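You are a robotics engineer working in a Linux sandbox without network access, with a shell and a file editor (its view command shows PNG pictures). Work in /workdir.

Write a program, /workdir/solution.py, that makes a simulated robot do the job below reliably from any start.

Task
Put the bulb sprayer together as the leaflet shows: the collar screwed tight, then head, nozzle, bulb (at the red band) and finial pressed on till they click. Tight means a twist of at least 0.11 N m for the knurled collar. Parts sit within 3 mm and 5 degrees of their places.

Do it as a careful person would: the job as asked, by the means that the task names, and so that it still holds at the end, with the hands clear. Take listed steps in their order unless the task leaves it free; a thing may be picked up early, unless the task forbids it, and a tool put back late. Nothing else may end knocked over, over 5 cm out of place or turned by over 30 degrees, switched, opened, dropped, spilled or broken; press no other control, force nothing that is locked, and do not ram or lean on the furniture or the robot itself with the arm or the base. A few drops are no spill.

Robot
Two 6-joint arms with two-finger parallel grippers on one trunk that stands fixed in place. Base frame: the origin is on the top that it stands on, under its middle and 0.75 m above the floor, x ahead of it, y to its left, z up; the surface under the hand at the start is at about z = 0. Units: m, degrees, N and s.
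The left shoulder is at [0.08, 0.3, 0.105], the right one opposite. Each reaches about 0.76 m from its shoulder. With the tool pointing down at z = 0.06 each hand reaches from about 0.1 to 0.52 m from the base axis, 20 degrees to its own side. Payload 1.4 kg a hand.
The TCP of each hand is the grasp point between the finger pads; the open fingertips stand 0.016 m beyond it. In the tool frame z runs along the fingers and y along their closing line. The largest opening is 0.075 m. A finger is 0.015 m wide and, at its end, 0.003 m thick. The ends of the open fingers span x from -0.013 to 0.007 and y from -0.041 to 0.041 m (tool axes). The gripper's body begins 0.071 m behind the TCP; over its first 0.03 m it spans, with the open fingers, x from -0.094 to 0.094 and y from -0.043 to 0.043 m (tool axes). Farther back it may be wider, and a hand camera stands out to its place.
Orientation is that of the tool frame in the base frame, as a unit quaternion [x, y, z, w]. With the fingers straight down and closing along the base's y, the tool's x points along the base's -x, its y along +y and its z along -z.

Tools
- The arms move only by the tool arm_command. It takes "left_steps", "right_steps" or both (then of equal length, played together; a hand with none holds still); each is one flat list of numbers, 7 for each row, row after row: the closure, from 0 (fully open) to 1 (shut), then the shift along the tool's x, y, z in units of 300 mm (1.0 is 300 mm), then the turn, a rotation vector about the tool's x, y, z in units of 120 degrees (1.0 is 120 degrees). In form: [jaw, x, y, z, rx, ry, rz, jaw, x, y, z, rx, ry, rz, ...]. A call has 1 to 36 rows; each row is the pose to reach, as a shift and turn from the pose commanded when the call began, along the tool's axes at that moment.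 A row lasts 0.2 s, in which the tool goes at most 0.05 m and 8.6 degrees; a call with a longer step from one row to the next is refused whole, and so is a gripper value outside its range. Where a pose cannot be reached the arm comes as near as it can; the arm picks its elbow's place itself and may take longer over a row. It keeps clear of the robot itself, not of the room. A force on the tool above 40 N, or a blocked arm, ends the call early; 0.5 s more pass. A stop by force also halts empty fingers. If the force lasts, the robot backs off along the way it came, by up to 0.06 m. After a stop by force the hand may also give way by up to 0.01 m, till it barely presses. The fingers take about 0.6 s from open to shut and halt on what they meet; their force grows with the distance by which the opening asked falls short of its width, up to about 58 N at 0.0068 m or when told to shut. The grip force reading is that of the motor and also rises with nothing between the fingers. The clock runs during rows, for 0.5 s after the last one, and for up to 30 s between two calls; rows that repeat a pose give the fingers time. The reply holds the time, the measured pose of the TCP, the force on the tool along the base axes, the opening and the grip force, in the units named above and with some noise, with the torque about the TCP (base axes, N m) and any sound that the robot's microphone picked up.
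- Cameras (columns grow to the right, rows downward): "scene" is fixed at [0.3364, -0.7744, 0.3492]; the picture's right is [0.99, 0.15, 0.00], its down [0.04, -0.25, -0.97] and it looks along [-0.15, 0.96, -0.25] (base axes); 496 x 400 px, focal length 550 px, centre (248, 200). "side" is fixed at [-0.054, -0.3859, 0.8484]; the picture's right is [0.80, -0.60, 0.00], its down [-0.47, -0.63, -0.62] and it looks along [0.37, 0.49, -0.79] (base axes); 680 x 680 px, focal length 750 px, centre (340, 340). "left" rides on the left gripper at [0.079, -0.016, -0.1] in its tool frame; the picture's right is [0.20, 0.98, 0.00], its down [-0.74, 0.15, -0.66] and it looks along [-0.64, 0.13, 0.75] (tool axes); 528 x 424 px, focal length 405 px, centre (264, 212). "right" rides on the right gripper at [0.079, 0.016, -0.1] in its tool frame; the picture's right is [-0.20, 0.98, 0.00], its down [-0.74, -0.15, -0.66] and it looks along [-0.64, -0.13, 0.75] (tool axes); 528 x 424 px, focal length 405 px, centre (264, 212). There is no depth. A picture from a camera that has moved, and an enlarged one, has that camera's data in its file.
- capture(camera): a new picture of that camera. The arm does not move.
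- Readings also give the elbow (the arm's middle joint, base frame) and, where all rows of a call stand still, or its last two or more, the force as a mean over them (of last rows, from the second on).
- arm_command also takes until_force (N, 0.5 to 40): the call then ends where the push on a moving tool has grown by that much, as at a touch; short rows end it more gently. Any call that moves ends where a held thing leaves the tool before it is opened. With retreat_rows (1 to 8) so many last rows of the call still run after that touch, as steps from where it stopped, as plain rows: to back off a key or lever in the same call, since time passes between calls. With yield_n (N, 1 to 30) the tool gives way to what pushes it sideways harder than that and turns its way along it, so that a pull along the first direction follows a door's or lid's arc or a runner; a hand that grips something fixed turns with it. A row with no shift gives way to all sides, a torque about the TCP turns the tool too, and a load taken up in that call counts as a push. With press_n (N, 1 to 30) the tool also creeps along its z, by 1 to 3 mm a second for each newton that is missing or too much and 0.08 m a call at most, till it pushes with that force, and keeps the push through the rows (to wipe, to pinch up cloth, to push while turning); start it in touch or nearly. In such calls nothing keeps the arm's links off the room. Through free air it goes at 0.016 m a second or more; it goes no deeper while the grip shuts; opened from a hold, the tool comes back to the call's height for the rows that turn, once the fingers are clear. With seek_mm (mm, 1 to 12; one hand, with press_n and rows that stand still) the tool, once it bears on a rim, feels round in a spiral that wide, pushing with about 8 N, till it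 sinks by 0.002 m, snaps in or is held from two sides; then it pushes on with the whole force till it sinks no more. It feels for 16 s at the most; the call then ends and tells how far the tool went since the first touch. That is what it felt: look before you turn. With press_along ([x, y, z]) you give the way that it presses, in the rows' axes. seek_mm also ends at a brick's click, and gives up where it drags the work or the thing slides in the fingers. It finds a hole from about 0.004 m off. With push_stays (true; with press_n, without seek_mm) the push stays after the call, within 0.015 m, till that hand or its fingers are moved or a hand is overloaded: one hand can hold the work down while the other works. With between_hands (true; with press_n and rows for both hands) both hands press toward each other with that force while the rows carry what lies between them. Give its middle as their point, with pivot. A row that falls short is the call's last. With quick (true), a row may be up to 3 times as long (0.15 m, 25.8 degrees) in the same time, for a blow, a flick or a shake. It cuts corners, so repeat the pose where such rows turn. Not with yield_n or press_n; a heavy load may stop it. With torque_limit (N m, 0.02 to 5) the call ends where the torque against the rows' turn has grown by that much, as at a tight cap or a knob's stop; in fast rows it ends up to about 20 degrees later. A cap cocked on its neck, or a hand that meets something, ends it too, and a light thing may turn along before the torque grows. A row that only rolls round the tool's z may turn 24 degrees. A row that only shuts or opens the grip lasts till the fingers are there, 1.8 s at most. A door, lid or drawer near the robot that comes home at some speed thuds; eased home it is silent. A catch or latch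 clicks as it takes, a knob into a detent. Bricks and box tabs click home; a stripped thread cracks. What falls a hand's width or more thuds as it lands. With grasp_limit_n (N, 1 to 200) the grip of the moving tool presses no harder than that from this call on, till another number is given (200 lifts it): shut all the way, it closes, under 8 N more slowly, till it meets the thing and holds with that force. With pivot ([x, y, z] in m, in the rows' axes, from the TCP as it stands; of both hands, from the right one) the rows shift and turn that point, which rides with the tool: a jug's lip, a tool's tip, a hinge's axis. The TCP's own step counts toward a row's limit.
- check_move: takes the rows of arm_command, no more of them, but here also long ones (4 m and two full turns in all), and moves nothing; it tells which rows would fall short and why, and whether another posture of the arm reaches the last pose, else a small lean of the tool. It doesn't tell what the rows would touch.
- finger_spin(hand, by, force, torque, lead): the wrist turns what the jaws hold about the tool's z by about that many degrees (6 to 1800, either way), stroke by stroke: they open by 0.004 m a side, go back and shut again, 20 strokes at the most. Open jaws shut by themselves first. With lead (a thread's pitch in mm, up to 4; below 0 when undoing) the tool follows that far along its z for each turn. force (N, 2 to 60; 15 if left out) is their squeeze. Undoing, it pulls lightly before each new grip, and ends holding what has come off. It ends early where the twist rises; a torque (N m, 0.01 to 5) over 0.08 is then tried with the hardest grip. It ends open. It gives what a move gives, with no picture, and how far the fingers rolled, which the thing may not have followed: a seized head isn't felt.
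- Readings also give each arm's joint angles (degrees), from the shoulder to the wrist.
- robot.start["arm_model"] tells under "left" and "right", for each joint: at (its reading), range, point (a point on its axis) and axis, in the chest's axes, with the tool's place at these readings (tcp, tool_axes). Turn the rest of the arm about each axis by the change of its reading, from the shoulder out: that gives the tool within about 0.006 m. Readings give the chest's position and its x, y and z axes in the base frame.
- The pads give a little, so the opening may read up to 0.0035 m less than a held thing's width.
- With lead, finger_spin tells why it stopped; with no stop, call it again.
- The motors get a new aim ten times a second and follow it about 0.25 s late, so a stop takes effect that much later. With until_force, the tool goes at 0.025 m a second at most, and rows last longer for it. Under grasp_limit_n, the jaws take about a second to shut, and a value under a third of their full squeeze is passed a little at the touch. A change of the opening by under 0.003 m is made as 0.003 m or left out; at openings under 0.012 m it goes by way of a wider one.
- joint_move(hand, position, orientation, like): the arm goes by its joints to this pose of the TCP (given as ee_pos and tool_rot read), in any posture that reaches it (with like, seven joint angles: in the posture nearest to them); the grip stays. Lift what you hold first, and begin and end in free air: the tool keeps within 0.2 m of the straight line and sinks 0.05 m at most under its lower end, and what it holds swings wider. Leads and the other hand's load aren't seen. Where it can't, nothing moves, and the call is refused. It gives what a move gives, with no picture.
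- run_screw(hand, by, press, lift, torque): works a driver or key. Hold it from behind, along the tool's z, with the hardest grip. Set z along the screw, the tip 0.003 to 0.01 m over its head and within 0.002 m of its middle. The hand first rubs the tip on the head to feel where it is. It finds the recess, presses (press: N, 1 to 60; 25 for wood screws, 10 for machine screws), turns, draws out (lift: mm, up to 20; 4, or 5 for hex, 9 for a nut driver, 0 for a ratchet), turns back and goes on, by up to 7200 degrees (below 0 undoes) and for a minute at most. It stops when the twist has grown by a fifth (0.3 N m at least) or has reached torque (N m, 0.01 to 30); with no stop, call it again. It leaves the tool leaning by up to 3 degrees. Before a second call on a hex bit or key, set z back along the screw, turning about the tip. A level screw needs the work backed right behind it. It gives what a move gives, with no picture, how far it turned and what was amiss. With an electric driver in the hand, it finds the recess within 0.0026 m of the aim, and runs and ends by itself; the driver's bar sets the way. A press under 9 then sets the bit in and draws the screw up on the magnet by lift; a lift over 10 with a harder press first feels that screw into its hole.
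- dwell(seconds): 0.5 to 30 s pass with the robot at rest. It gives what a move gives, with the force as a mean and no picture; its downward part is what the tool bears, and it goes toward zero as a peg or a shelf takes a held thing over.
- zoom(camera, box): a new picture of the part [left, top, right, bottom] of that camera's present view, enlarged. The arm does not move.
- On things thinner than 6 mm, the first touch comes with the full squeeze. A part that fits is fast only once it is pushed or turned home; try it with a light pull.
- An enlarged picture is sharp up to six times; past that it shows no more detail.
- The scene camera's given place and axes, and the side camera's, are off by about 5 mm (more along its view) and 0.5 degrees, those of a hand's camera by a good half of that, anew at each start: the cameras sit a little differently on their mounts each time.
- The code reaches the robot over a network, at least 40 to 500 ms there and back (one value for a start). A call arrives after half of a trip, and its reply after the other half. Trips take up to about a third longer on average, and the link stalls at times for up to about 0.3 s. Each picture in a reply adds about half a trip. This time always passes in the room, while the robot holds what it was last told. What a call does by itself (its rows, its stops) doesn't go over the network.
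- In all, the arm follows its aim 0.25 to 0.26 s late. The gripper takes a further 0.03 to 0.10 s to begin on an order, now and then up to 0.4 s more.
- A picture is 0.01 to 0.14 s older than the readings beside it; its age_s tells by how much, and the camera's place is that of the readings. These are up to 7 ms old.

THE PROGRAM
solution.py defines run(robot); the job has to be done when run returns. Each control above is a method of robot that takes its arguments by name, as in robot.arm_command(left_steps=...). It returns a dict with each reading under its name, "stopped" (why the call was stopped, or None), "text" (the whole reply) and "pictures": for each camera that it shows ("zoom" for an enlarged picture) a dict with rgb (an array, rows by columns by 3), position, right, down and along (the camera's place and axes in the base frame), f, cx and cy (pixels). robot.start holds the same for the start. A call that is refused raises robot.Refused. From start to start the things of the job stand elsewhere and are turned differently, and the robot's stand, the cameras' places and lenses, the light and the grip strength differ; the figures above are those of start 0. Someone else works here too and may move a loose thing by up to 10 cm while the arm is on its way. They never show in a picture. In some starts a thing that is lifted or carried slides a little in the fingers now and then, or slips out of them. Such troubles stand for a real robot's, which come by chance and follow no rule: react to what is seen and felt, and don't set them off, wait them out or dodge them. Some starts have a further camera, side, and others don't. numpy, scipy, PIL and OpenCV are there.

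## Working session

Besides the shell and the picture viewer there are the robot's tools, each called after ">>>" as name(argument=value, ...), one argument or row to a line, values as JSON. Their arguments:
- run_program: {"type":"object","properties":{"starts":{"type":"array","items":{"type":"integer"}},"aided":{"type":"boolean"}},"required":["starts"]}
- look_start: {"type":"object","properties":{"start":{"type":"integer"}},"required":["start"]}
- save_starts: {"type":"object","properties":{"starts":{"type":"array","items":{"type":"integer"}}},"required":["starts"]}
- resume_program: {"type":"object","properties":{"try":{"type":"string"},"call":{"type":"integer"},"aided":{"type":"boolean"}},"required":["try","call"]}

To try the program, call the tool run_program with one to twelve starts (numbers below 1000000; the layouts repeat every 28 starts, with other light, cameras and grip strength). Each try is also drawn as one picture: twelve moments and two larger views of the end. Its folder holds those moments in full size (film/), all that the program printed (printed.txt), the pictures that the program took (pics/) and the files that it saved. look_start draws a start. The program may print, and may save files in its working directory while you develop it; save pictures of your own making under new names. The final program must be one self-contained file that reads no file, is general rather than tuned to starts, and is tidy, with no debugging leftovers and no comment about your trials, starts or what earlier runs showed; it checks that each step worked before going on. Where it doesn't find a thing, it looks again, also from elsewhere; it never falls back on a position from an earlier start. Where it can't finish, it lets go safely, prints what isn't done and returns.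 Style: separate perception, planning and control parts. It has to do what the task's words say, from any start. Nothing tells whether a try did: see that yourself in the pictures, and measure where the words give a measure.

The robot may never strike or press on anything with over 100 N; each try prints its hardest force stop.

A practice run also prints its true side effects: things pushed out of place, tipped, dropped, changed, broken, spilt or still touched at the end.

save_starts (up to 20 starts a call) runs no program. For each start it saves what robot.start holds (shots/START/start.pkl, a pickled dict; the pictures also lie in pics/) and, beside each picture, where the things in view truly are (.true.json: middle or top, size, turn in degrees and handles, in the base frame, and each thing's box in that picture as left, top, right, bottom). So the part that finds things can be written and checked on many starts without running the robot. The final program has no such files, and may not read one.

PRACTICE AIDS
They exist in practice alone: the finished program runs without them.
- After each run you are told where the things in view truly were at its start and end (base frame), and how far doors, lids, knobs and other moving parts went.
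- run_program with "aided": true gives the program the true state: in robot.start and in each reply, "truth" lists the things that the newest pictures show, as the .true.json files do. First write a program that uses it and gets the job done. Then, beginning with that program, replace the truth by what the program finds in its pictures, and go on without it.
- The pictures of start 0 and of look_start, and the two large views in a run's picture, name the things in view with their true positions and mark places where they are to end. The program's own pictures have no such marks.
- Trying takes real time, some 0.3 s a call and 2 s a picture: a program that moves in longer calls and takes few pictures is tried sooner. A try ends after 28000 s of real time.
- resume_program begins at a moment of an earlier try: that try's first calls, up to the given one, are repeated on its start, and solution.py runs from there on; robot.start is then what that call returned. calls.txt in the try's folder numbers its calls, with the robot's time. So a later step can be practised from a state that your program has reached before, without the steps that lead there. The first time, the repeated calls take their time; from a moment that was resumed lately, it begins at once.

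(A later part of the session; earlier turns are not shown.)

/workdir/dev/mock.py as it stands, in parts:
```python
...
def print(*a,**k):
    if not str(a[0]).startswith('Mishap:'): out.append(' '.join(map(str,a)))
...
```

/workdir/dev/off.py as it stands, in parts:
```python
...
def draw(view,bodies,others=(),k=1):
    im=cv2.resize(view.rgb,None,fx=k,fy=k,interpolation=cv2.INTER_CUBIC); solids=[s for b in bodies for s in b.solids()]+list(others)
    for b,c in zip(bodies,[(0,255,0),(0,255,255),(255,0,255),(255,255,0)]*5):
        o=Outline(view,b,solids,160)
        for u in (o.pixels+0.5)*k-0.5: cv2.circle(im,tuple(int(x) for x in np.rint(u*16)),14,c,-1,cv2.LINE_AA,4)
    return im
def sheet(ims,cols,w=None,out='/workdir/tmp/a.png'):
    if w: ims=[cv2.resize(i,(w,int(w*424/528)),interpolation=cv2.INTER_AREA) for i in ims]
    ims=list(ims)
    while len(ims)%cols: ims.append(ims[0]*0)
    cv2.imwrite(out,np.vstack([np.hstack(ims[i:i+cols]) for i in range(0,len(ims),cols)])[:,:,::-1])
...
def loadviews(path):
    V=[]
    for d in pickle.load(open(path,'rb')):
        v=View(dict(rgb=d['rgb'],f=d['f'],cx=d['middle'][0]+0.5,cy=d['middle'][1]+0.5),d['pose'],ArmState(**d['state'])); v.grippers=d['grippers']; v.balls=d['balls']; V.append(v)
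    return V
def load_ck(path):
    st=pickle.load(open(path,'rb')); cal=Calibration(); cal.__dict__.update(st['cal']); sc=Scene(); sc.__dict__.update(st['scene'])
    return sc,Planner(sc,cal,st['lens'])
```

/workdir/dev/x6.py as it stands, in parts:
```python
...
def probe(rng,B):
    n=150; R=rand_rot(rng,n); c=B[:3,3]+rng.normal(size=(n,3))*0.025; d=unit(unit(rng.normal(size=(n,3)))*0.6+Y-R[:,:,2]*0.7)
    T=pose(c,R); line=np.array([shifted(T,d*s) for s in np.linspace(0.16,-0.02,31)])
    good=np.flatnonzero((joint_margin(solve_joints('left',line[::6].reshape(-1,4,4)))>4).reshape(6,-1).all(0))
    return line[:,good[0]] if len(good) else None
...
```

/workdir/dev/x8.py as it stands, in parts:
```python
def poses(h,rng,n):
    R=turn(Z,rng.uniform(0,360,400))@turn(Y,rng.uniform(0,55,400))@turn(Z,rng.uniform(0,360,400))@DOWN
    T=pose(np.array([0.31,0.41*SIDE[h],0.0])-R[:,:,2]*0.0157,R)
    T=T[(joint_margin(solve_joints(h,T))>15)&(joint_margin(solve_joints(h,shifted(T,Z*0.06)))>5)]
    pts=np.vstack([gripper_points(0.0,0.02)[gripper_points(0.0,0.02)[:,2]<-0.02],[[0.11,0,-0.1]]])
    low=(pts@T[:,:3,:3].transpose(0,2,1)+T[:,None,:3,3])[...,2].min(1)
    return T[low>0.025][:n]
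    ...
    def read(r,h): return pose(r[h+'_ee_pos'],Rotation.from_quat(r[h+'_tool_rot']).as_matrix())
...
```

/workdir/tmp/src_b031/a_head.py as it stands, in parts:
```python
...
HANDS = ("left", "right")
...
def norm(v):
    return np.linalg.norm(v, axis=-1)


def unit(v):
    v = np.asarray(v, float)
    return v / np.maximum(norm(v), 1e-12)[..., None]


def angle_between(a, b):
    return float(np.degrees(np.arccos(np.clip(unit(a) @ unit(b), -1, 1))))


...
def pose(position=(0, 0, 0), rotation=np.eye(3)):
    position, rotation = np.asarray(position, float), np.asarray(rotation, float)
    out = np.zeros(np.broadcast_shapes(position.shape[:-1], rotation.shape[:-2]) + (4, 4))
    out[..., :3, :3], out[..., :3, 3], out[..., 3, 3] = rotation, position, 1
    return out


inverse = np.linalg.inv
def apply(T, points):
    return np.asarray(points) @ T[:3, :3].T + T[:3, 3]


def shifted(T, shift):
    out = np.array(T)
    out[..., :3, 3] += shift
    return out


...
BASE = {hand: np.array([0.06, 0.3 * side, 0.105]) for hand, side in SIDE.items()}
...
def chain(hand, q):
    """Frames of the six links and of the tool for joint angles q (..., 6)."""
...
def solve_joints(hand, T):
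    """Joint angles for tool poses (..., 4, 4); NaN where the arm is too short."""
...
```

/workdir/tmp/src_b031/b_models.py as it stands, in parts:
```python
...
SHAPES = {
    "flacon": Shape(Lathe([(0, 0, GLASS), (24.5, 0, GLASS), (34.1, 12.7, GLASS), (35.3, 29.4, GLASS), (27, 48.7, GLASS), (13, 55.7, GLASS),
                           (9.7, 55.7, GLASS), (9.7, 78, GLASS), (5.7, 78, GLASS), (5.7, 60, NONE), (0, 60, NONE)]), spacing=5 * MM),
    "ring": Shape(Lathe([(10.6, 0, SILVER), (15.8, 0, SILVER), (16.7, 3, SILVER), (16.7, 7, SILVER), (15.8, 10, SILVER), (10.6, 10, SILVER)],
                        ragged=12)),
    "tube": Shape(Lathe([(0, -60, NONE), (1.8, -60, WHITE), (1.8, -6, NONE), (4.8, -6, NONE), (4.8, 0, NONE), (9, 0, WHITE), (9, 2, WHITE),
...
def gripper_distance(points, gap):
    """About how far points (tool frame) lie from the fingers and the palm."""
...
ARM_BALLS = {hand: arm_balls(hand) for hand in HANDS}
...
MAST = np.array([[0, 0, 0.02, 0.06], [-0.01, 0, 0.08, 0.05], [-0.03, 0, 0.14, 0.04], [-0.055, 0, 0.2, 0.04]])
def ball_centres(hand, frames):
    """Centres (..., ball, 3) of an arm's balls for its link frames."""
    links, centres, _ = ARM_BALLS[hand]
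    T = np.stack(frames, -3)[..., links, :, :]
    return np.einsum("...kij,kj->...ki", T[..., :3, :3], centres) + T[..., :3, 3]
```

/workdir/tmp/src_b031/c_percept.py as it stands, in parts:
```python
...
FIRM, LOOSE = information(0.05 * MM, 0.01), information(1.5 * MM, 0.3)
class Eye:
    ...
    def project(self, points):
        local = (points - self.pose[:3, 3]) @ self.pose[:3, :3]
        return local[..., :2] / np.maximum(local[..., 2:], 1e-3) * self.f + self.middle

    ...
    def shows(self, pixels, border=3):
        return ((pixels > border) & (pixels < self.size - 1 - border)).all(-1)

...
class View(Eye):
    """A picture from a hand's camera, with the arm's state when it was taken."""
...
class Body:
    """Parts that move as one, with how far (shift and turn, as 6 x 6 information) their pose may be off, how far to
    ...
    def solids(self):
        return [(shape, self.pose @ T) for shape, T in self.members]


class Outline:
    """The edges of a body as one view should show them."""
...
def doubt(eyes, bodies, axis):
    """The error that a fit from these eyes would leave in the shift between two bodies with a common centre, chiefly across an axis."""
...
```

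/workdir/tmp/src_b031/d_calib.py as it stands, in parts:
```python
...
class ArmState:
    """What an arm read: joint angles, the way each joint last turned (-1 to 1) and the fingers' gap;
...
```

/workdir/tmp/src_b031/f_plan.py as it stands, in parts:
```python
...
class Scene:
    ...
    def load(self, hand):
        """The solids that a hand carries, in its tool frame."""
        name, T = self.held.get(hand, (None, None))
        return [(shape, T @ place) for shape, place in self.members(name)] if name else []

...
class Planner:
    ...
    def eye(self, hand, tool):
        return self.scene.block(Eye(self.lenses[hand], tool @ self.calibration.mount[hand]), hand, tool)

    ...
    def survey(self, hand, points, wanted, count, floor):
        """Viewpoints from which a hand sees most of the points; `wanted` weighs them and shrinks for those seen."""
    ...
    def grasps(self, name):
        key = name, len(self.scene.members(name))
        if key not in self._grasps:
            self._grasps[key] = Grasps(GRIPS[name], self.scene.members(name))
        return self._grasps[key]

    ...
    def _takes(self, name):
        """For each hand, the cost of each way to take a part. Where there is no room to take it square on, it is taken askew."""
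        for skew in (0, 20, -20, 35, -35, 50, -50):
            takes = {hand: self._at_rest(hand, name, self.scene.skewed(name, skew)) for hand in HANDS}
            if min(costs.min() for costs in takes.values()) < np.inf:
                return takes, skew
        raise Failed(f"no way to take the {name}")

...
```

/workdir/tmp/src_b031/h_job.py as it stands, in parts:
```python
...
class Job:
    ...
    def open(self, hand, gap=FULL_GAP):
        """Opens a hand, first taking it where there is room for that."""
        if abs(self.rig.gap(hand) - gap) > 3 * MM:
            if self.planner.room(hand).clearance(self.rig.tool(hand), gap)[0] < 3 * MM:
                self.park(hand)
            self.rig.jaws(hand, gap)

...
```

```bash
cd /workdir; cat > tmp/g1.py <<'E'
exec(open('/workdir/dev/off.py').read())
import re
OK,BAD,EDGE=[],[],[]
M=np.diag([1,-1,1,1.]); 
for f in glob.glob('/workdir/runs/032_*/probe.pkl'):
    for hand,W,r in pickle.load(open(f,'rb')):
        if hand=='right': W=M@W@M
        if r.startswith('every'): OK+=list(W[3:]); continue
        m=re.search(r'\(row (\d+): (.*?); short by ([\d.]+) m and ([\d.]+) deg',r)
        if not m: print(r[:200]); continue
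        k=int(m[1])-1
        if 'body' not in m[2]: print(m[2]); continue
        if k<4: continue
        OK+=list(W[3:k]); BAD.append(W[k]); 
        d=float(m[3]); EDGE.append(shifted(W[k],unit((W[k-1]-W[k])[:3,3])*d))
print(len(OK),len(BAD)); OK,BAD,EDGE=map(np.array,(OK,BAD,EDGE)); pickle.dump((OK,BAD,EDGE),open('/workdir/tmp/guard.pkl','wb'))
def feats(T):
    hand='left'; links,_,radii=ARM_BALLS[hand]; C=ball_centres(hand,chain(hand,solve_joints(hand,T)))
    own=links<3; things=np.concatenate([np.concatenate([C[:,own],np.broadcast_to(radii[own][:,None],(len(T),own.sum(),1))],-1),np.broadcast_to(MAST,(len(T),4,4))],1)
    local=(things[...,:3]-T[:,None,:3,3])@T[:,:3,:3]
    D=np.concatenate([(gripper_distance(local,0.075)-things[...,3])[:,None],(norm(things[:,None,:,:3]-C[:,links>2,None])-things[:,None,:,3]-radii[links>2][:,None])],1)
    return D
D=feats(EDGE); print(ARM_BALLS['left'][0])
import collections
G=collections.defaultdict(list)
for d in D: i=np.unravel_index(d.argmin(),d.shape); G[tuple(map(int,i))].append(d.min()*1000)
for k in sorted(G): print(k,len(G[k]),np.percentile(G[k],[0,25,50,75,100]).round())
D=feats(OK); G=collections.defaultdict(list)
for d in D: i=np.unravel_index(d.argmin(),d.shape); G[tuple(map(int,i))].append(d.min()*1000)
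print('ok')
for k in sorted(G): print(k,len(G[k]),np.percentile(G[k],[0,5,25]).round())
E
timeout 200 python3 tmp/g1.py | sort | uniq -c | sort -k2 | head -100
```

```text
      1 (10, 15) 2 [-26. -26. -26. -25. -25.]
      1 (10, 16) 2 [-25. -25. -25.]
      1 (3, 12) 282 [-22. -22. -22. -22. -22.]
      1 (3, 12) 3337 [-22. -22. -22.]
      1 3339 284
      1 [0 0 1 1 1 1 1 2 2 2 2 2 2 3 3 3 6 6 6 6 6 6 6]
    176 joint 4 at its end (1 is at the shoulder)
     71 joint 6 at its end (1 is at the shoulder)
      1 ok
```

```bash
cd /workdir; sed -i 's/    return D$/    D[:,1:,7:13]=1\n    return D/; s/if .body. not in m\[2\]: print(m\[2\]); continue/if "body" not in m[2]: continue/' tmp/g1.py; timeout 200 python3 tmp/g1.py
```

```text
3339 284
[0 0 1 1 1 1 1 2 2 2 2 2 2 3 3 3 6 6 6 6 6 6 6]
(0, 0) 2 [-4. -3. -2. -1. -1.]
(0, 1) 131 [-7.  7. 12. 25. 59.]
(0, 2) 1 [9. 9. 9. 9. 9.]
(0, 13) 17 [-14.  -6.  -1.   8.  37.]
(0, 14) 18 [-11.  -6.  -5.  -1.  33.]
(0, 15) 4 [-13.  -9.  -4.  -2.  -2.]
(1, 1) 4 [ 0.  0. 13. 25. 26.]
(1, 14) 1 [88. 88. 88. 88. 88.]
(1, 15) 1 [-11. -11. -11. -11. -11.]
(2, 14) 2 [-13. -10.  -8.  -6.  -4.]
(2, 15) 1 [-1. -1. -1. -1. -1.]
(4, 1) 6 [10. 18. 29. 39. 40.]
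(8, 1) 2 [ 5.  7.  9. 11. 13.]
(10, 1) 42 [-8. -3.  1.  5. 39.]
(10, 2) 37 [-15. -11.  -4.   9.  45.]
(10, 3) 5 [-14. -13.   7.  19.  22.]
(10, 14) 1 [25. 25. 25. 25. 25.]
(10, 15) 9 [-26. -14. -12. -10.  23.]
ok
(0, 0) 9 [ 5.  7. 11.]
(0, 1) 510 [-6. 11. 34.]
(0, 2) 112 [49. 61. 79.]
(0, 3) 10 [ 94.  95. 103.]
(0, 12) 811 [ 85.  94. 110.]
(0, 13) 241 [-11.   8.  35.]
(0, 14) 152 [-14.  -0.  19.]
(0, 15) 20 [-13. -10.   6.]
(1, 1) 64 [16. 33. 45.]
(1, 14) 6 [37. 45. 67.]
(1, 15) 5 [48. 50. 54.]
(1, 16) 1 [8. 8. 8.]
(2, 14) 10 [-6. -3. 12.]
(2, 15) 1 [25. 25. 25.]
(2, 16) 3 [5. 5. 5.]
(4, 1) 8 [ 9. 14. 21.]
(10, 1) 259 [-7.  4. 23.]
(10, 2) 426 [-15.  -1.  29.]
(10, 3) 288 [-1. 15. 41.]
(10, 4) 119 [38. 49. 66.]
(10, 5) 30 [76. 77. 88.]
(10, 6) 6 [ 91.  94. 104.]
(10, 13) 44 [-9. 13. 41.]
(10, 14) 129 [-19.   6.  42.]
(10, 15) 55 [-16. -12.   9.]
(10, 16) 20 [-25. -25.  -4.]
```

```bash
cd /workdir; cat > tmp/g2.py <<'E'
exec(open('/workdir/dev/off.py').read())
from scipy.optimize import least_squares
OK,BAD,EDGE=pickle.load(open('/workdir/tmp/guard.pkl','rb'))
def own(T): return norm((T[:,:3,3]-BASE['left'])[:,:2])<norm(T[:,:2,3])
hand='left'
def loc(T):
    F=chain(hand,solve_joints(hand,T)); return inverse(T)@F[0],inverse(T)@F[1]
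ok,bad,edge=OK[own(OK)],BAD[own(BAD)],EDGE[own(EDGE)]
print(len(ok),len(bad))
import matplotlib; matplotlib.use('Agg'); import matplotlib.pyplot as plt
fig,ax=plt.subplots(2,3,figsize=(16,10))
for row,(k,c) in enumerate(((0,[0,0,-0.01]),(1,[0,0,0.04]))):
  for T,col,s in((ok,'g',2),(edge,'r',12)):
    P=loc(T)[k]; P=(P[:,:3,:3]@np.array(c)+P[:,:3,3])*1000
    ax[row,0].scatter(P[:,0],P[:,1],c=col,s=s); ax[row,1].scatter(P[:,0],P[:,2],c=col,s=s); ax[row,2].scatter(P[:,1],P[:,2],c=col,s=s)
for a in ax.ravel(): a.set_aspect('equal'); a.grid()
plt.tight_layout(); plt.savefig('/workdir/tmp/a.png',dpi=70)
E
timeout 200 python3 tmp/g2.py
```

```text
2141 236Traceback (most recent call last):
  File "/workdir/tmp/g2.py", line 10, in <module>
    import matplotlib; matplotlib.use('Agg'); import matplotlib.pyplot as plt
    ^^^^^^^^^^^^^^^^^
ModuleNotFoundError: No module named 'matplotlib'
```

```bash
cd /workdir; cat > tmp/g2.py <<'E'
exec(open('/workdir/dev/off.py').read())
from scipy.optimize import least_squares
OK,BAD,EDGE=pickle.load(open('/workdir/tmp/guard.pkl','rb'))
def own(T): return norm((T[:,:3,3]-BASE['left'])[:,:2])<norm(T[:,:2,3])
hand='left'
ok,bad,edge=OK[own(OK)],BAD[own(BAD)],EDGE[own(EDGE)]
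def prep(T):
    F=chain(hand,solve_joints(hand,T)); return inverse(T)@F[0],inverse(T)@F[1]
def seg(p,a,b):
    ab=b-a; t=np.clip(((p-a)*ab).sum(-1)/np.maximum((ab*ab).sum(-1),1e-9),0,1); return norm(p-a-t[...,None]*ab)
# hand: capsules (a,b,r); obstacles: spheres on link 0 / link 1
def model(p,F,parts=False):
    H=p[:21].reshape(3,7); O=p[21:].reshape(-1,4); f0,f1=F
    C=np.stack([(f0 if i<2 else f1)[:,:3,:3]@o[:3]+(f0 if i<2 else f1)[:,:3,3]*1000 for i,o in enumerate(O)],1)
    D=np.stack([seg(C,h[:3],h[3:6])-h[6]-O[:,3] for h in H],1)
    return D if parts else D.min((1,2))
p0=np.r_[-85,-40,-70,-85,40,-70,20, 86,-16,-104,0,0,-104,23, -10,-40,0,-10,40,0,15,  0,0,-70,44,10,0,-10,52,0,0,60,43,0,0,110,43.]
Fo,Fb,Fe=prep(ok),prep(bad),prep(edge)
near=model(p0,Fo)<70; Fo=tuple(f[near] for f in Fo); print(near.sum())
def res(p): return np.r_[np.minimum(model(p,Fo),0),np.maximum(model(p,Fb),0),0.5*model(p,Fe),0.05*(p-p0)]
r=least_squares(res,p0,loss='soft_l1',f_scale=2,max_nfev=60); p=r.x
print(p[:21].reshape(3,7).round(),p[21:].reshape(-1,4).round())
e=model(p,Fe); print('edge',np.percentile(e,[0,5,25,50,75,95,100]).round(1)); print('ok<0',np.sort(model(p,Fo))[:30].round(1)); print('bad>0',np.sort(model(p,Fb))[-30:].round(1))
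D=model(p,Fe,True); import collections; print(collections.Counter(tuple(map(int,np.unravel_index(d.argmin(),d.shape))) for d in D))
E
time timeout 200 python3 tmp/g2.py
```

```text
956
[[ -52.   -4.  -53.  -31.    8.  -61.   40.]
 [  62.  -20. -100.  -14.  -13. -126.   12.]
 [   3.  -76.  -39.   13.   71.  -18.  -11.]] [[  0.   0. -70.  44.]
 [ 44.  -1. -18.  53.]
 [ 25.  -5.  34.  41.]
 [ 50. -54. 117.  28.]]
edge [-30.1 -14.9  -3.9   1.2   7.5  21.8  62.2]
ok<0 [-26.4 -22.8 -22.3 -17.  -16.7 -16.5 -16.5 -15.2 -14.8 -14.1 -13.8 -13.3 -10.7 -10.5 -10.5 -10.2  -9.4  -9.3  -8.5  -8.5  -7.7  -7.6  -7.4  -7.3  -7.2  -6.6  -6.4  -5.9
  -4.5  -4.5]
bad>0 [ 2.9  3.   3.3  3.5  3.7  4.8  5.4  5.4  5.5  5.7  5.9  6.4  6.4  6.9  6.9  6.9  6.9  7.   7.3  8.2  9.1 11.1 12.9 18.1 22.7 22.7 24.3 24.6 32.9 39.6]
Counter({(2, 1): 81, (0, 1): 68, (1, 1): 40, (1, 2): 29, (1, 3): 5, (2, 2): 2})
real	0m3.701s
user	0m3.526s
sys	0m0.064s
```

```bash
cd /workdir; grep -h "restore(" dev/x*.py | head -3; cat > tmp/h1.py <<'E'
exec(open('/workdir/dev/off.py').read())
for r in ('34','50'):
    sc,pl=load_ck(f'/workdir/runs/031_start{r}/ck_tightencollar.pkl'); T=sc.poses['head']; print(T, angle_between(T[:3,2],Z), 'board',sc.board[:3,3])
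    takes,skew=pl._takes('head'); g=pl.grasps('head'); print(skew)
    for h in HANDS:
        k=np.flatnonzero(np.isfinite(takes[h])); print(h,len(k))
        for i in k[np.argsort(takes[h][k])][:8]:
            W=T@g.tools[i]; print('   w%.0f'%(g.width[i]*1000),'z',W[:3,2].round(2),'y',W[:3,1].round(2),'c%.1f'%takes[h][i],'in part y',g.tools[i][:3,1].round(2), 'z',g.tools[i][:3,2].round(2))
    V=loadviews(f'/workdir/runs/031_start{r}/survey.pkl'); c=apply(T,SHAPES['head'].centre)
    V=sorted([v for v in V if v.shows(v.project(c),30)],key=lambda v:norm(v.pose[:3,3]-c))[:4]; ims=[]
    for v in V:
        im=draw(v,[Body([(SHAPES['head'],np.eye(4))],T,np.eye(6))],k=3); u=(v.project(c)*3).astype(int); im=cv2.copyMakeBorder(im,200,200,200,200,0)[u[1]+50:u[1]+350,u[0]+50:u[0]+350]; ims.append(im)
    globals().setdefault('A',[]).extend(ims+[ims[0]*0]*(4-len(ims)))
sheet(A,4)
E
timeout 200 python3 tmp/h1.py
```

```text
    robot=Spy(robot); job=restore(robot,'/workdir/runs/014_start9/ck_survey.pkl'); sc,rig,pl=job.scene,job.rig,job.planner
    robot=Spy(robot); job=restore(robot,'/workdir/runs/014_start9/ck_collar_on.pkl'); sc,rig,pl=job.scene,job.rig,job.planner
[[-0.0549 -0.1189  0.9914  0.1491]
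 [ 0.9782  0.1927  0.0773 -0.0542]
 [-0.2002  0.974   0.1057  0.0087]
 [ 0.      0.      0.      1.    ]] 83.93363162348597 board [0.2971 0.0483 0.009 ]
0
left 21
   w18 z [ 0.01  0.06 -1.  ] y [ 0.08 -0.99 -0.06] c0.8 in part y [-0.97 -0.26  0.  ] z [ 0.26 -0.96 -0.09]
   w18 z [-0.07  0.05 -1.  ] y [ 0.08 -0.99 -0.06] c0.9 in part y [-0.97 -0.26  0.  ] z [ 0.25 -0.95 -0.17]
   w18 z [ 0.1   0.07 -0.99] y [ 0.08 -0.99 -0.06] c0.9 in part y [-0.97 -0.26  0.  ] z [ 0.26 -0.97 -0.  ]
   w18 z [ 0.01  0.06 -1.  ] y [ 0.08 -0.99 -0.06] c1.0 in part y [-0.97 -0.26  0.  ] z [ 0.26 -0.96 -0.09]
   w18 z [-0.07  0.05 -1.  ] y [ 0.08 -0.99 -0.06] c1.0 in part y [-0.97 -0.26  0.  ] z [ 0.25 -0.95 -0.17]
   w18 z [ 0.1   0.07 -0.99] y [ 0.08 -0.99 -0.06] c1.0 in part y [-0.97 -0.26  0.  ] z [ 0.26 -0.97 -0.  ]
   w18 z [ 0.01  0.06 -1.  ] y [ 0.08 -0.99 -0.06] c1.1 in part y [-0.97 -0.26  0.  ] z [ 0.26 -0.96 -0.09]
   w18 z [ 0.43  0.09 -0.9 ] y [-0.08  0.99  0.06] c1.1 in part y [0.97 0.26 0.  ] z [ 0.24 -0.91  0.34]
right 13
   w18 z [ 0.1   0.07 -0.99] y [ 0.08 -0.99 -0.06] c0.9 in part y [-0.97 -0.26  0.  ] z [ 0.26 -0.97 -0.  ]
   w18 z [ 0.1   0.07 -0.99] y [ 0.08 -0.99 -0.06] c1.0 in part y [-0.97 -0.26  0.  ] z [ 0.26 -0.97 -0.  ]
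   w18 z [ 0.01  0.06 -1.  ] y [ 0.08 -0.99 -0.06] c1.0 in part y [-0.97 -0.26  0.  ] z [ 0.26 -0.96 -0.09]
   w18 z [ 0.01  0.06 -1.  ] y [ 0.08 -0.99 -0.06] c1.1 in part y [-0.97 -0.26  0.  ] z [ 0.26 -0.96 -0.09]
   w18 z [ 0.01  0.06 -1.  ] y [ 0.08 -0.99 -0.06] c1.2 in part y [-0.97 -0.26  0.  ] z [ 0.26 -0.96 -0.09]
   w18 z [ 0.1   0.07 -0.99] y [ 0.08 -0.99 -0.06] c1.3 in part y [-0.97 -0.26  0.  ] z [ 0.26 -0.97 -0.  ]
   w18 z [-0.07  0.05 -1.  ] y [ 0.08 -0.99 -0.06] c1.6 in part y [-0.97 -0.26  0.  ] z [ 0.25 -0.95 -0.17]
   w18 z [-0.07  0.05 -1.  ] y [ 0.08 -0.99 -0.06] c1.7 in part y [-0.97 -0.26  0.  ] z [ 0.25 -0.95 -0.17]
[[ 0.1114 -0.6523 -0.7497  0.1526]
 [-0.9756  0.0719 -0.2074 -0.134 ]
 [ 0.1892  0.7545 -0.6284  0.0252]
 [ 0.      0.      0.      1.    ]] 128.9329328137418 board [ 0.2621 -0.0096  0.009 ]
0
left 49
   w18 z [-0.19 -0.04 -0.98] y [-0.28  0.96  0.01] c1.4 in part y [-0.97  0.26  0.  ] z [-0.17 -0.62  0.77]
   w18 z [-0.19 -0.04 -0.98] y [-0.28  0.96  0.01] c1.4 in part y [-0.97  0.26  0.  ] z [-0.17 -0.62  0.77]
   w18 z [-0.1  -0.02 -0.99] y [-0.28  0.96  0.01] c1.4 in part y [-0.97  0.26  0.  ] z [-0.18 -0.68  0.71]
   w18 z [-0.27 -0.06 -0.96] y [-0.28  0.96  0.01] c1.4 in part y [-0.97  0.26  0.  ] z [-0.15 -0.55  0.82]
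   w18 z [-0.19 -0.04 -0.98] y [-0.28  0.96  0.01] c1.5 in part y [-0.97  0.26  0.  ] z [-0.17 -0.62  0.77]
   w18 z [-0.1  -0.02 -0.99] y [-0.28  0.96  0.01] c1.5 in part y [-0.97  0.26  0.  ] z [-0.18 -0.68  0.71]
   w18 z [-0.27 -0.06 -0.96] y [-0.28  0.96  0.01] c1.5 in part y [-0.97  0.26  0.  ] z [-0.15 -0.55  0.82]
   w18 z [-0.02  0.01 -1.  ] y [-0.28  0.96  0.01] c1.5 in part y [-0.97  0.26  0.  ] z [-0.2  -0.74  0.64]
right 53
   w18 z [-0.02  0.01 -1.  ] y [-0.28  0.96  0.01] c0.4 in part y [-0.97  0.26  0.  ] z [-0.2  -0.74  0.64]
   w18 z [ 0.06  0.03 -1.  ] y [-0.28  0.96  0.01] c0.5 in part y [-0.97  0.26  0.  ] z [-0.21 -0.79  0.57]
   w18 z [-0.1  -0.02 -0.99] y [-0.28  0.96  0.01] c0.5 in part y [-0.97  0.26  0.  ] z [-0.18 -0.68  0.71]
   w18 z [-0.19 -0.04 -0.98] y [-0.28  0.96  0.01] c0.5 in part y [-0.97  0.26  0.  ] z [-0.17 -0.62  0.77]
   w18 z [ 0.15  0.05 -0.99] y [-0.28  0.96  0.01] c0.5 in part y [-0.97  0.26  0.  ] z [-0.22 -0.84  0.5 ]
   w18 z [-0.02  0.01 -1.  ] y [-0.28  0.96  0.01] c0.6 in part y [-0.97  0.26  0.  ] z [-0.2  -0.74  0.64]
   w18 z [-0.27 -0.06 -0.96] y [-0.28  0.96  0.01] c0.6 in part y [-0.97  0.26  0.  ] z [-0.15 -0.55  0.82]
   w18 z [ 0.23  0.08 -0.97] y [-0.28  0.96  0.01] c0.6 in part y [-0.97  0.26  0.  ] z [-0.23 -0.88  0.42]
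```

View /workdir/tmp/a.png

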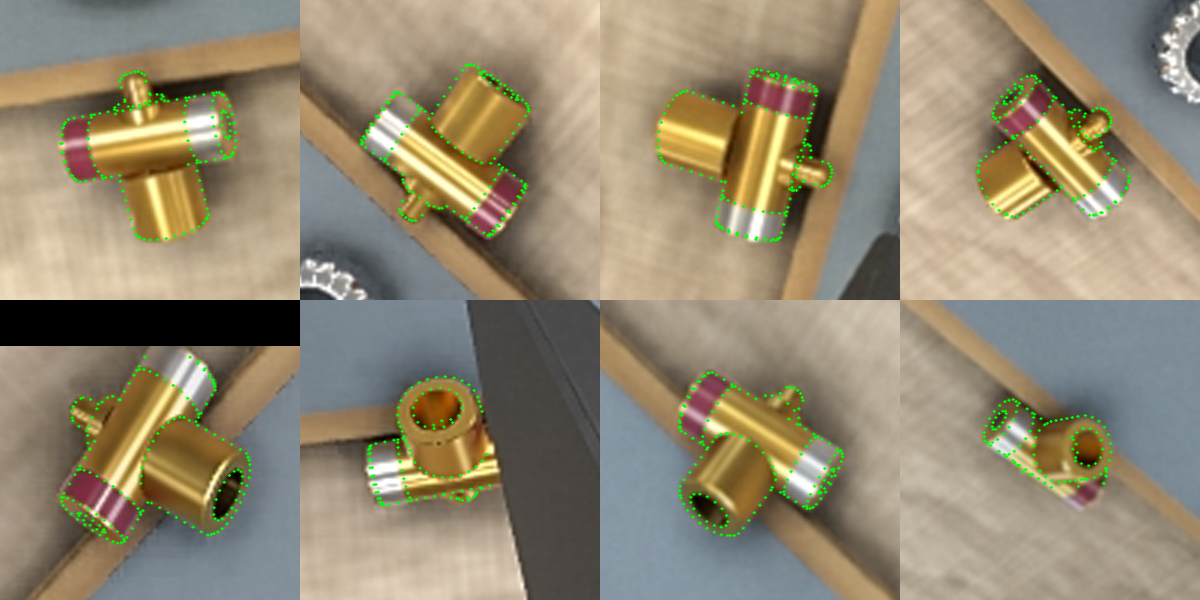

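```bash
cd /workdir; awk '/take finial/{p=1} p' runs/031_start39/log.txt | grep -v "cand\|checkp" | head -70 | cut -c1-200; echo; awk '/take nozzle/{p=1} p' runs/031_start51/log.txt | head -34 | cut -c1-200
```

```text
take finial left lean 80 LAY #322
  fit096 finial d[ 4.2 -0.4  0.1] a0.3 s0.00 c0.00; views
MISHAP #326 the finial is not where it was | recheck:1951 < take:1980 < take:2367 < fetch:2019
  locate finial 0.00 None 0
  locate finial 0.70 [200.1 261.2  19.5] 4
take finial left lean -65  #335
  fit100 finial d[ 0.6 -0.5 -0.3] a2.6 s0.83 c0.76; views
  steer 1.1/3.0 0.3/1.2 0.4/-0.3
  shut left 14.8 #343
  pair348 x3 finial d[1.8 0.  0.9] a2.8 s0.72 c0.52; flacon d[ 1.   3.3 -0.4] a1.3 s0.74 c0.95; view [-1.9  3.8 -1.8]
  steer 1.4/2.2 0.7/0.6 0.1/-0.2
  pair353 x3 finial d[ 0.  0. -0.] a0.3 s0.73 c0.55; flacon d[ 0.3 -2.  -0.1] a0.6 s0.76 c0.96; view [-0.5 -0.5 -0.1]
  lined  off finial [-0.4 -0.3  9.1] angle 0.4
   #354 696s arm_command {'until_force': 8} l F[ 0.3 -0.5  5.9] T[0.04, 0.01, -0.07] gap14.8  
  pair356 x3 finial d[ 2.1 -0.8  0.1] a5.6 s0.51 c0.44; flacon d[ 1.7 -2.9 -0. ] a1.3 s0.71 c0.94; view [-0.8 -0.  -0.6]
  entered  off finial [-3.1  2.8  8.4] angle 8.0
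  steer 1.9/-0.9 1.0/-0.9 0.9/-0.8 0.3/-0.7
  pair362 x3 finial d[-2.7  1.  -0.6] a2.7 s0.86 c0.49; flacon d[1.  0.3 0.4] a0.4 s0.76 c0.96; view [1.2 0.9 0.8]
  steer 2.8/1.9 0.8/1.2 0.7/0.5 0.5/-0.0
  pair368 x3 finial d[ 1.2 -0.5  0.8] a3.9 s0.65 c0.51; flacon d[-0.5 -1.3 -0.1] a0.5 s0.78 c0.96; view [-0.5 -0.4 -0.1]
  steer 0.3/4.9 0.4/4.3 0.4/-0.5
  pair373 x3 finial d[ 0.9 -0.3 -0.4] a0.8 s0.76 c0.50; flacon d[ 0.5 -0.6  0.1] a0.4 s0.77 c0.95; view [0.6 0.5 0.1]
  lined  off finial [-0.1  0.2  8.2] angle 1.0
   #374 715s arm_command {'until_force': 8} l F[-1.   1.5  7.1] T[0.06, 0.03, -0.03] gap14.8  
  pair376 x3 finial d[ 1.  -0.1  0.2] a0.8 s0.58 c0.47; flacon d[ 3.8 -4.9  0.3] a1.2 s0.65 c0.96; view [ 0.1  0.3 -1.1]
  entered  off finial [-1.   1.5  8. ] angle 1.5
  steer 3.3/-1.7 2.7/-1.9 1.6/-1.5 0.5/-1.8 0.0/-0.2
  pair383 x3 finial d[ 0.6 -0.2  0.2] a1.4 s0.53 c0.51; flacon d[-1.4  2.9 -0.1] a0.3 s0.76 c0.95; view [-0.3 -0.3  1.3]
  steer 2.8/0.2 0.8/-0.7 0.4/0.3
  pair388 x3 finial d[-0.7  0.2 -0.1] a3.3 s0.74 c0.54; flacon d[-0.5 -0.7 -0.4] a0.3 s0.75 c0.94; view [-0.4 -0.2 -0.3]
  steer 1.1/3.1 0.3/1.9
  pair392 x3 finial d[-2.3  0.6 -0.3] a3.6 s0.71 c0.52; flacon d[ 1.  -0.1  0.1] a0.5 s0.73 c0.95; view [ 1.1  0.7 -0. ]
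  steer 0.5/3.0 0.2/1.8
  pair396 x3 finial d[-0.4  0.  -0. ] a0.5 s0.75 c0.50; flacon d[-0.5 -1.2 -0.4] a0.4 s0.74 c0.95; view [-0.7 -0.4 -0.4]
  lined  off finial [-0.3 -0.2 11.4] angle 0.7
   #397 737s arm_command {'until_force': 8} l F[-0.8  1.6  5. ] T[0.08, -0.01, -0.04] gap14.8  
  pair399 x3 finial d[ 1.8 -0.6 -0. ] a7.3 s0.53 c0.43; flacon d[ 1.5 -2.5 -0.1] a1.3 s0.76 c0.93; view [-0.8 -0.1 -0.7]
  entered  off finial [-2.5  2.6  8.4] angle 9.6
MISHAP #399 the finial does not go on | put_on:2116 < fit:2126 < persist:2220
   #401 741s arm_command {'until_force': 8} l F[ 0.1 -0.2 -2.5] T[-0.06, -0.06, 0.06] gap14.8  
   #403 751s arm_command {'until_force': 8} l F[1.3 0.7 2.8] T[0.06, -0.02, -0.07] gap14.8  
take finial right lean 65  #404
  fit137 finial d[-1.9  2.2 -0.1] a0.7 s0.19 c0.33; views
MISHAP #407 the finial is not where it was | recheck:1951 < take:1980 < take:2367 < fetch:2019
  locate finial 0.00 None 0
  locate finial 0.75 [251.1 114.4  13.7] 4
take finial left lean -70  #417
  fit140 finial d[-0.3 -0.2 -0.5] a5.9 s0.84 c0.91; views
  steer 0.4/1.8 0.7/0.8
  shut left 14.8 #424
  pair428 x3 finial d[-2.6  1.1  0.7] a2.6 s0.86 c0.55; flacon d[ 2.9 -1.2  0.2] a0.9 s0.65 c0.90; view [ 0.4  1.  -0.9]
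  steer 1.1/3.9 0.3/1.2
  pair432 x3 finial d[-0.2  0.1 -0. ] a0.4 s0.79 c0.56; flacon d[-0.1 -1.6  0.1] a0.3 s0.75 c0.92; view [-0.4 -0.3  0.3]
  lined  off finial [ 0.1 -0.1 10.3] angle 0.6
   #433 837s arm_command {'until_force': 8} l F[-1.   1.   3.8] T[0.07, 0.05, -0.04] gap14.8  
  pair435 x3 finial d[ 0.2 -0.1  0.1] a0.4 s0.89 c0.54; flacon d[ 1.1 -1.  -0.1] a0.4 s0.74 c0.93; view [ 0.5 -0.5 -0.1]
  entered  off finial [0.1 0.6 1.4] angle 0.5
    push -0.3 [-0.4  0.3 -0.5] [ 0.3 -0.1  0.2] F[0.1 4.1 1.6]
    push 4.7 [-0.1 -0.   0.3] [ 0.2 -0.2  0.2] F[-1.   2.4  6.6]
    push 6.0 [ 0.2 -0.2  0.4] [ 0.  -0.3  0.1] F[-1.2  1.9  7.9]
    push 9.3 [ 0.2 -0.6  3.3] [-1.2 -0.3 -0.1] F[-0.5 -0.7 11.2]
    push 7.9 [ 0.2  1.2 -2.5] [ 0.8  0.4 -0.3] F[0.1 0.3 9.8]
   #441 848s arm_command {} l F[ 1.2  2.1 12.7] T[-0.18, -0.21, -0.03] gap14.8  heard: snap
    push 10.8 [-0.6  0.1  0.3] [-0.2  0.1 -0.4] F[ 1.1  0.8 12.7]
   cpu 133

take nozzle right lean -90  #212
  fit088 nozzle d[-0.2 -1.8  0.4] a0.1 s0.83 c0.97; views
  steer 0.4/2.7 0.6/0.6
  shut right 11.2 #221
take flacon left lean -16  #221
  fit089 flacon d[0.8 0.1 0.9] a0.9 s0.61 c0.94; views
  steer 0.3/2.3 1.5/0.7 1.0/0.2
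  shut left 13.3 #230
  pair233 x3 nozzle d[-0.3 -0.3  0.3] a0.5 s0.91 c0.63; flacon d[-0.8 -2.3 -1.3] a1.3 s0.74 c0.94; view [-1.3 -3.  -1.5]
  steer 1.7/5.2 1.8/2.4 0.8/1.1 0.7/0.8 0.7/-0.4 0.7/-0.2 0.9/-0.1
  pair242 x3 nozzle d[-0.  -0.3  0.2] a0.3 s0.91 c0.60; flacon d[-0.2  0.   0.6] a0.3 s0.73 c0.95; view [-0.1  0.2  0.9]
  lined  off nozzle [ 0.3 -0.3 10.4] angle 0.1
   #243 450s arm_command {'until_force': 8} r F[-5.4 -3.1 -1.7] T[0.03, -0.04, 0.03] gap11.2 STOP stopped in row 2 (right hand): the force on the tool changed by as much as was asked; the 
  pair245 x3 nozzle d[-0.  -0.1  0.1] a0.1 s0.91 c0.62; flacon d[-0.1 -0.1 -0.2] a0.2 s0.73 c0.95; view [-0.1 -0.2 -0.3]
  entered  off nozzle [ 1.1 -0.1 10.7] angle 0.3
    push 1.5 [-2.4 -1.3 -0.1] [-0.8  0.7  0.1] F[-1.6 -0.5 -1.4] [ 1.6  0.7 -0. ] [ 0.  -0.1  0.1] F[-3.9 -0.5 -0.1]
    push 5.9 [-3.6 -2.1 -0.3] [-0.6  0.5  0.1] F[ 2.5  1.4 -0.7] [ 1.8 -0.   0.3] [-0.2  0.1  0.2] F[-5.5 -2.3 -0.4]
    push 13.4 [-2.7 -1.  -0.1] [ 0.  -0.5  0.1] F[9.2 4.9 0.4] [ 2.5 -1.   0.4] [-0.5  0.   0.5] F[-7.7 -1.3 -1.9]
    push 17.7 [-2.9 -0.8 -0.4] [-0.1 -0.6  0.1] F[12.8  7.4  1.6] [ 3.  -0.2  0.8] [-0.4 -0.4  0.6] F[-4.1 -8.3  2.6]
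    push 10.9 [-4.2 -2.1 -0.9] [-0.3 -0.2  0.4] F[ 6.   5.1 -1. ] [4.7 1.7 1.1] [-0.1 -0.8  0.8] F[ -6.8 -10.6   2.4]
   #251 460s arm_command {} l F[ -8.  -10.3   0.3] T[-0.26, 0.29, -0.06] gap13.3 r F[10.7  9.1  0.2] T[-0.11, -0.25, -0.09] gap11.2  heard: snap
    push 16.7 [-5.1 -2.7 -0.6] [-0.2  0.1  0.4] F[10.4  8.8  0.2] [5.9 2.8 1.6] [ 0.2 -1.2  0.8] F[-7.7 -9.3 -0.4]
== checkpoint fitnozzle call 254 real 513s
   cpu 61
  fit099 flacon d[-4.  -1.5  0.4] a1.1 s0.63 c0.89; views
  steer 0.6/1.5
  shut left 26.9 #261
take bulb right lean 90  #263
  fit100 bulb d[-0.4 -1.9  0. ] a0.5 s0.66 c0.92; views
  steer 0.3/4.1 0.5/2.1 0.6/-0.1
  shut right 9.2 #273
take flacon left lean -61  #273
  fit101 flacon d[-1.8  1.1  0.5] a0.9 s0.67 c0.93; views
  steer 1.1/2.3 0.8/0.6
```

```bash
cd /workdir; python3 -c "
import cv2,numpy as np
L=[cv2.imread('runs/031_start39/pair%d.jpg'%k) for k in (353,356,373,376)]+[cv2.imread('runs/031_start44/pair%d.jpg'%k) for k in (151,227)]
L=[cv2.resize(i,None,fx=0.75,fy=0.75) for i in L]
cv2.imwrite('tmp/a.png',np.vstack([np.hstack(L[i:i+2]) for i in (0,2,4)]))"
```

```text
(no output)
```

View /workdir/tmp/a.png

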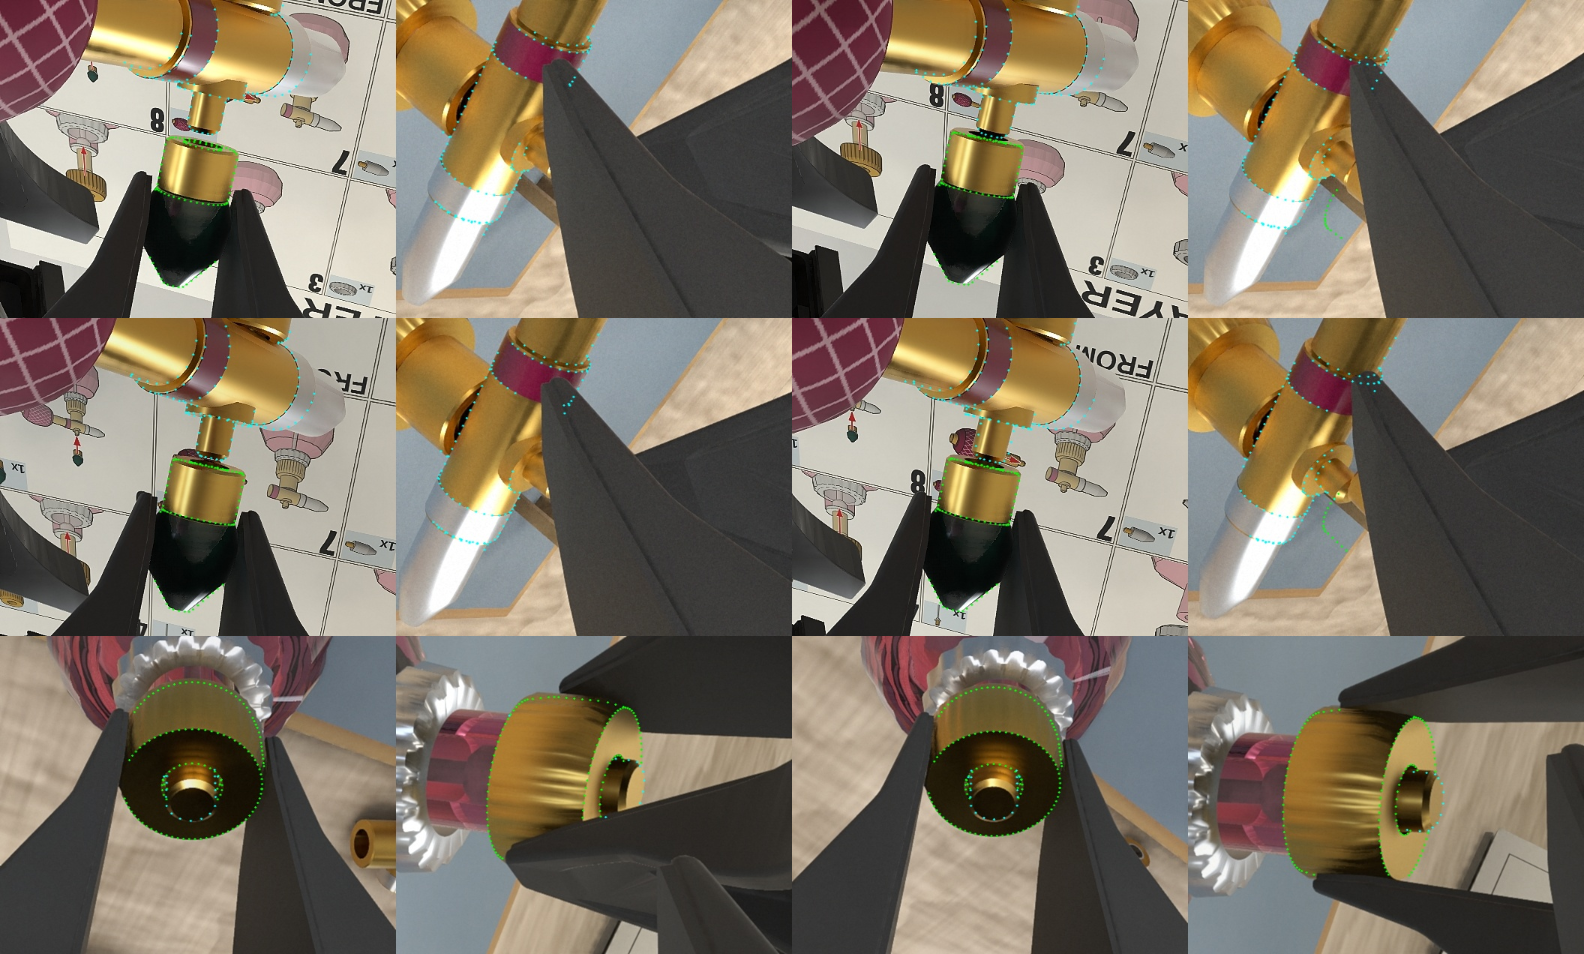

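```bash
cd /workdir; cat > tmp/h2.py <<'E'
exec(open('/workdir/dev/off.py').read())
def loadpair(path):
    d=pickle.load(open(path,'rb')); V=[]
    for e in d['views']:
        v=View(dict(rgb=e['rgb'],f=e['f'],cx=e['middle'][0]+0.5,cy=e['middle'][1]+0.5),e['pose'],ArmState(**e['state'])); v.grippers=e['grippers']; v.balls=e['balls']; V.append(v)
    V[0].slack=FIRM; un=lambda L:[(SHAPES[n],T) for n,T in L]
    return V,[Body(**dict(b,members=un(b['members']))) for b in d['bodies']],un(d['others']),d['hinge'],d['bodies'][0]['members'][0][0]
if __name__=='__main__':
  for run in sorted(glob.glob('/workdir/runs/031_*')):
    last=None; print(run[-7:],end=' ')
    for f in sorted(glob.glob(run+'/pair*.pkl')):
        V,B,O,H,n=loadpair(f)
        if n!=last: print('\n  ',n,end=' '); c=0
        last=n; c+=1
        if c>4: continue
        S=[s for b in B for s in b.solids()]
        E=[copy.copy(v) for v in V]
        for e in E: e.f=e.f
        print('%d/%d/%d/%d'%tuple(len(Outline(v,b,S,60).points) for v in V for b in B),'%.2f'%(doubt(V,B,B[0].pose[:3,2])*1000),end='  ')
    print()
E
timeout 250 python3 tmp/h2.py
```

```text
start28 
   ring 82/34/69/67 0.12  83/34/65/54 0.11  83/34/64/54 0.12  83/35/64/47 0.11  
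   tube 78/111/87/104 0.13  77/114/86/102 0.11  34/92/34/87 0.09  
   collar 70/52/23/75 0.15  71/48/24/70 0.14  60/14/25/1 0.28  66/12/25/33 0.10  
   head 95/33/102/67 0.13  98/33/103/57 0.11  82/19/110/32 0.13  
   nozzle 53/75/37/87 0.13  54/75/36/90 0.09  36/76/17/84 0.09  
   bulb 21/25/8/100 0.14  23/22/17/97 0.11  24/23/17/97 0.11  21/16/11/90 0.13  
   finial 46/64/29/106 0.14  46/63/31/98 0.11  45/63/31/93 0.10  39/62/31/86 0.11  
start30 
   ring 83/33/76/65 0.13  88/33/71/37 0.10  59/53/52/48 0.11  
   tube 78/93/87/104 0.12  76/109/84/101 0.12  77/100/84/101 0.12  77/104/84/103 0.12  
   collar 70/58/21/75 0.16  70/51/22/76 0.15  70/50/22/71 0.14  60/16/26/1 0.25  
   head 67/62/70/61 0.10  73/61/65/56 0.09  73/61/67/60 0.09  63/62/60/61 0.10  
   nozzle 52/64/18/97 0.12  45/68/20/93 0.09  47/68/20/93 0.09  38/68/20/92 0.09  
   bulb 21/23/8/99 0.14  22/25/8/99 0.14  24/26/13/97 0.12  21/15/9/89 0.14  
start34 
   ring 97/33/78/67 0.12  94/33/74/40 0.10  94/33/75/28 0.11  94/34/77/51 0.10  
   tube 77/130/81/104 0.13  75/129/73/104 0.14  76/129/74/102 0.14  75/128/76/104 0.15  
   collar 62/55/34/75 0.15  66/51/34/71 0.14  54/18/33/0 0.71  
start39 
   ring 94/33/72/67 0.14  94/32/66/43 0.11  94/35/67/44 0.10  66/51/50/30 0.12  
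   tube 78/93/74/102 0.15  78/117/74/103 0.13  34/84/37/77 0.09  
   collar 62/59/32/75 0.16  61/53/33/73 0.15  49/19/33/0 0.75  
   head 74/62/93/61 0.10  74/59/91/53 0.10  85/20/95/19 0.11  
   nozzle 53/66/20/100 0.12  53/68/20/99 0.09  35/63/12/88 0.09  
   bulb 24/20/18/96 0.11  22/26/19/98 0.11  24/25/18/98 0.11  24/23/18/98 0.11  
   finial 47/74/0/79 0.60  47/64/0/74 0.56  45/64/5/75 0.16  45/75/1/74 0.20  
start44 
   ring 94/34/68/65 0.13  92/35/58/48 0.11  92/33/58/34 0.11  65/49/46/28 0.10  
   tube 78/105/87/104 0.13  76/115/85/102 0.12  34/99/38/95 0.10  38/104/41/101 0.10  
   collar 67/52/54/75 0.14  66/50/54/66 0.13  59/15/44/9 0.13  67/13/52/52 0.09  
   head 92/62/109/62 0.10  86/61/110/57 0.11  84/59/112/54 0.11  86/59/111/54 0.10  
   nozzle 53/68/20/98 0.11  40/69/20/94 0.09  39/68/20/92 0.09  
   bulb 22/18/18/98 0.12  24/25/17/98 0.11  24/26/17/97 0.11  18/9/11/76 0.15  
start50 
   ring 91/34/59/66 0.14  92/32/62/37 0.12  63/52/49/28 0.14  
   tube 77/113/83/104 0.14  75/120/81/103 0.12  77/116/81/103 0.13  77/122/80/102 0.12  
   collar 65/64/20/75 0.16  64/51/20/69 0.16  56/18/18/0 0.79  
start51 
   ring 88/33/55/67 0.14  87/35/51/35 0.10  89/34/48/53 0.12  87/34/50/53 0.11  
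   tube 77/110/72/102 0.14  77/124/71/102 0.13  32/84/28/76 0.10  
   collar 67/56/32/75 0.15  67/57/32/76 0.16  56/18/27/6 0.15  
   head 90/57/97/63 0.11  97/50/103/56 0.10  97/30/119/31 0.10  
   nozzle 51/67/20/99 0.12  42/62/21/92 0.09  45/61/21/93 0.09  
   bulb 22/15/16/99 0.13  22/23/18/98 0.11  22/23/18/99 0.11  21/13/11/80 0.12  
start53 
   ring 96/36/61/65 0.13  94/32/57/30 0.11  94/35/55/34 0.11  94/33/55/25 0.13  
   tube 78/89/66/102 0.14  76/103/65/102 0.13  76/109/65/100 0.13  33/90/33/80 0.09  
   collar 65/52/39/75 0.15  62/49/46/65 0.13  61/53/46/66 0.14  61/48/46/67 0.14  
   head 94/58/88/62 0.10  93/58/89/52 0.10  99/20/97/21 0.12  
   nozzle 46/67/9/91 0.21  38/70/23/88 0.08  34/67/14/85 0.09  
   bulb 18/16/8/93 0.14  21/23/11/92 0.12  19/18/9/85 0.13  
   finial 18/31/33/100 0.18  19/28/36/92 0.14  20/28/36/94 0.14  19/21/36/84 0.12  
```

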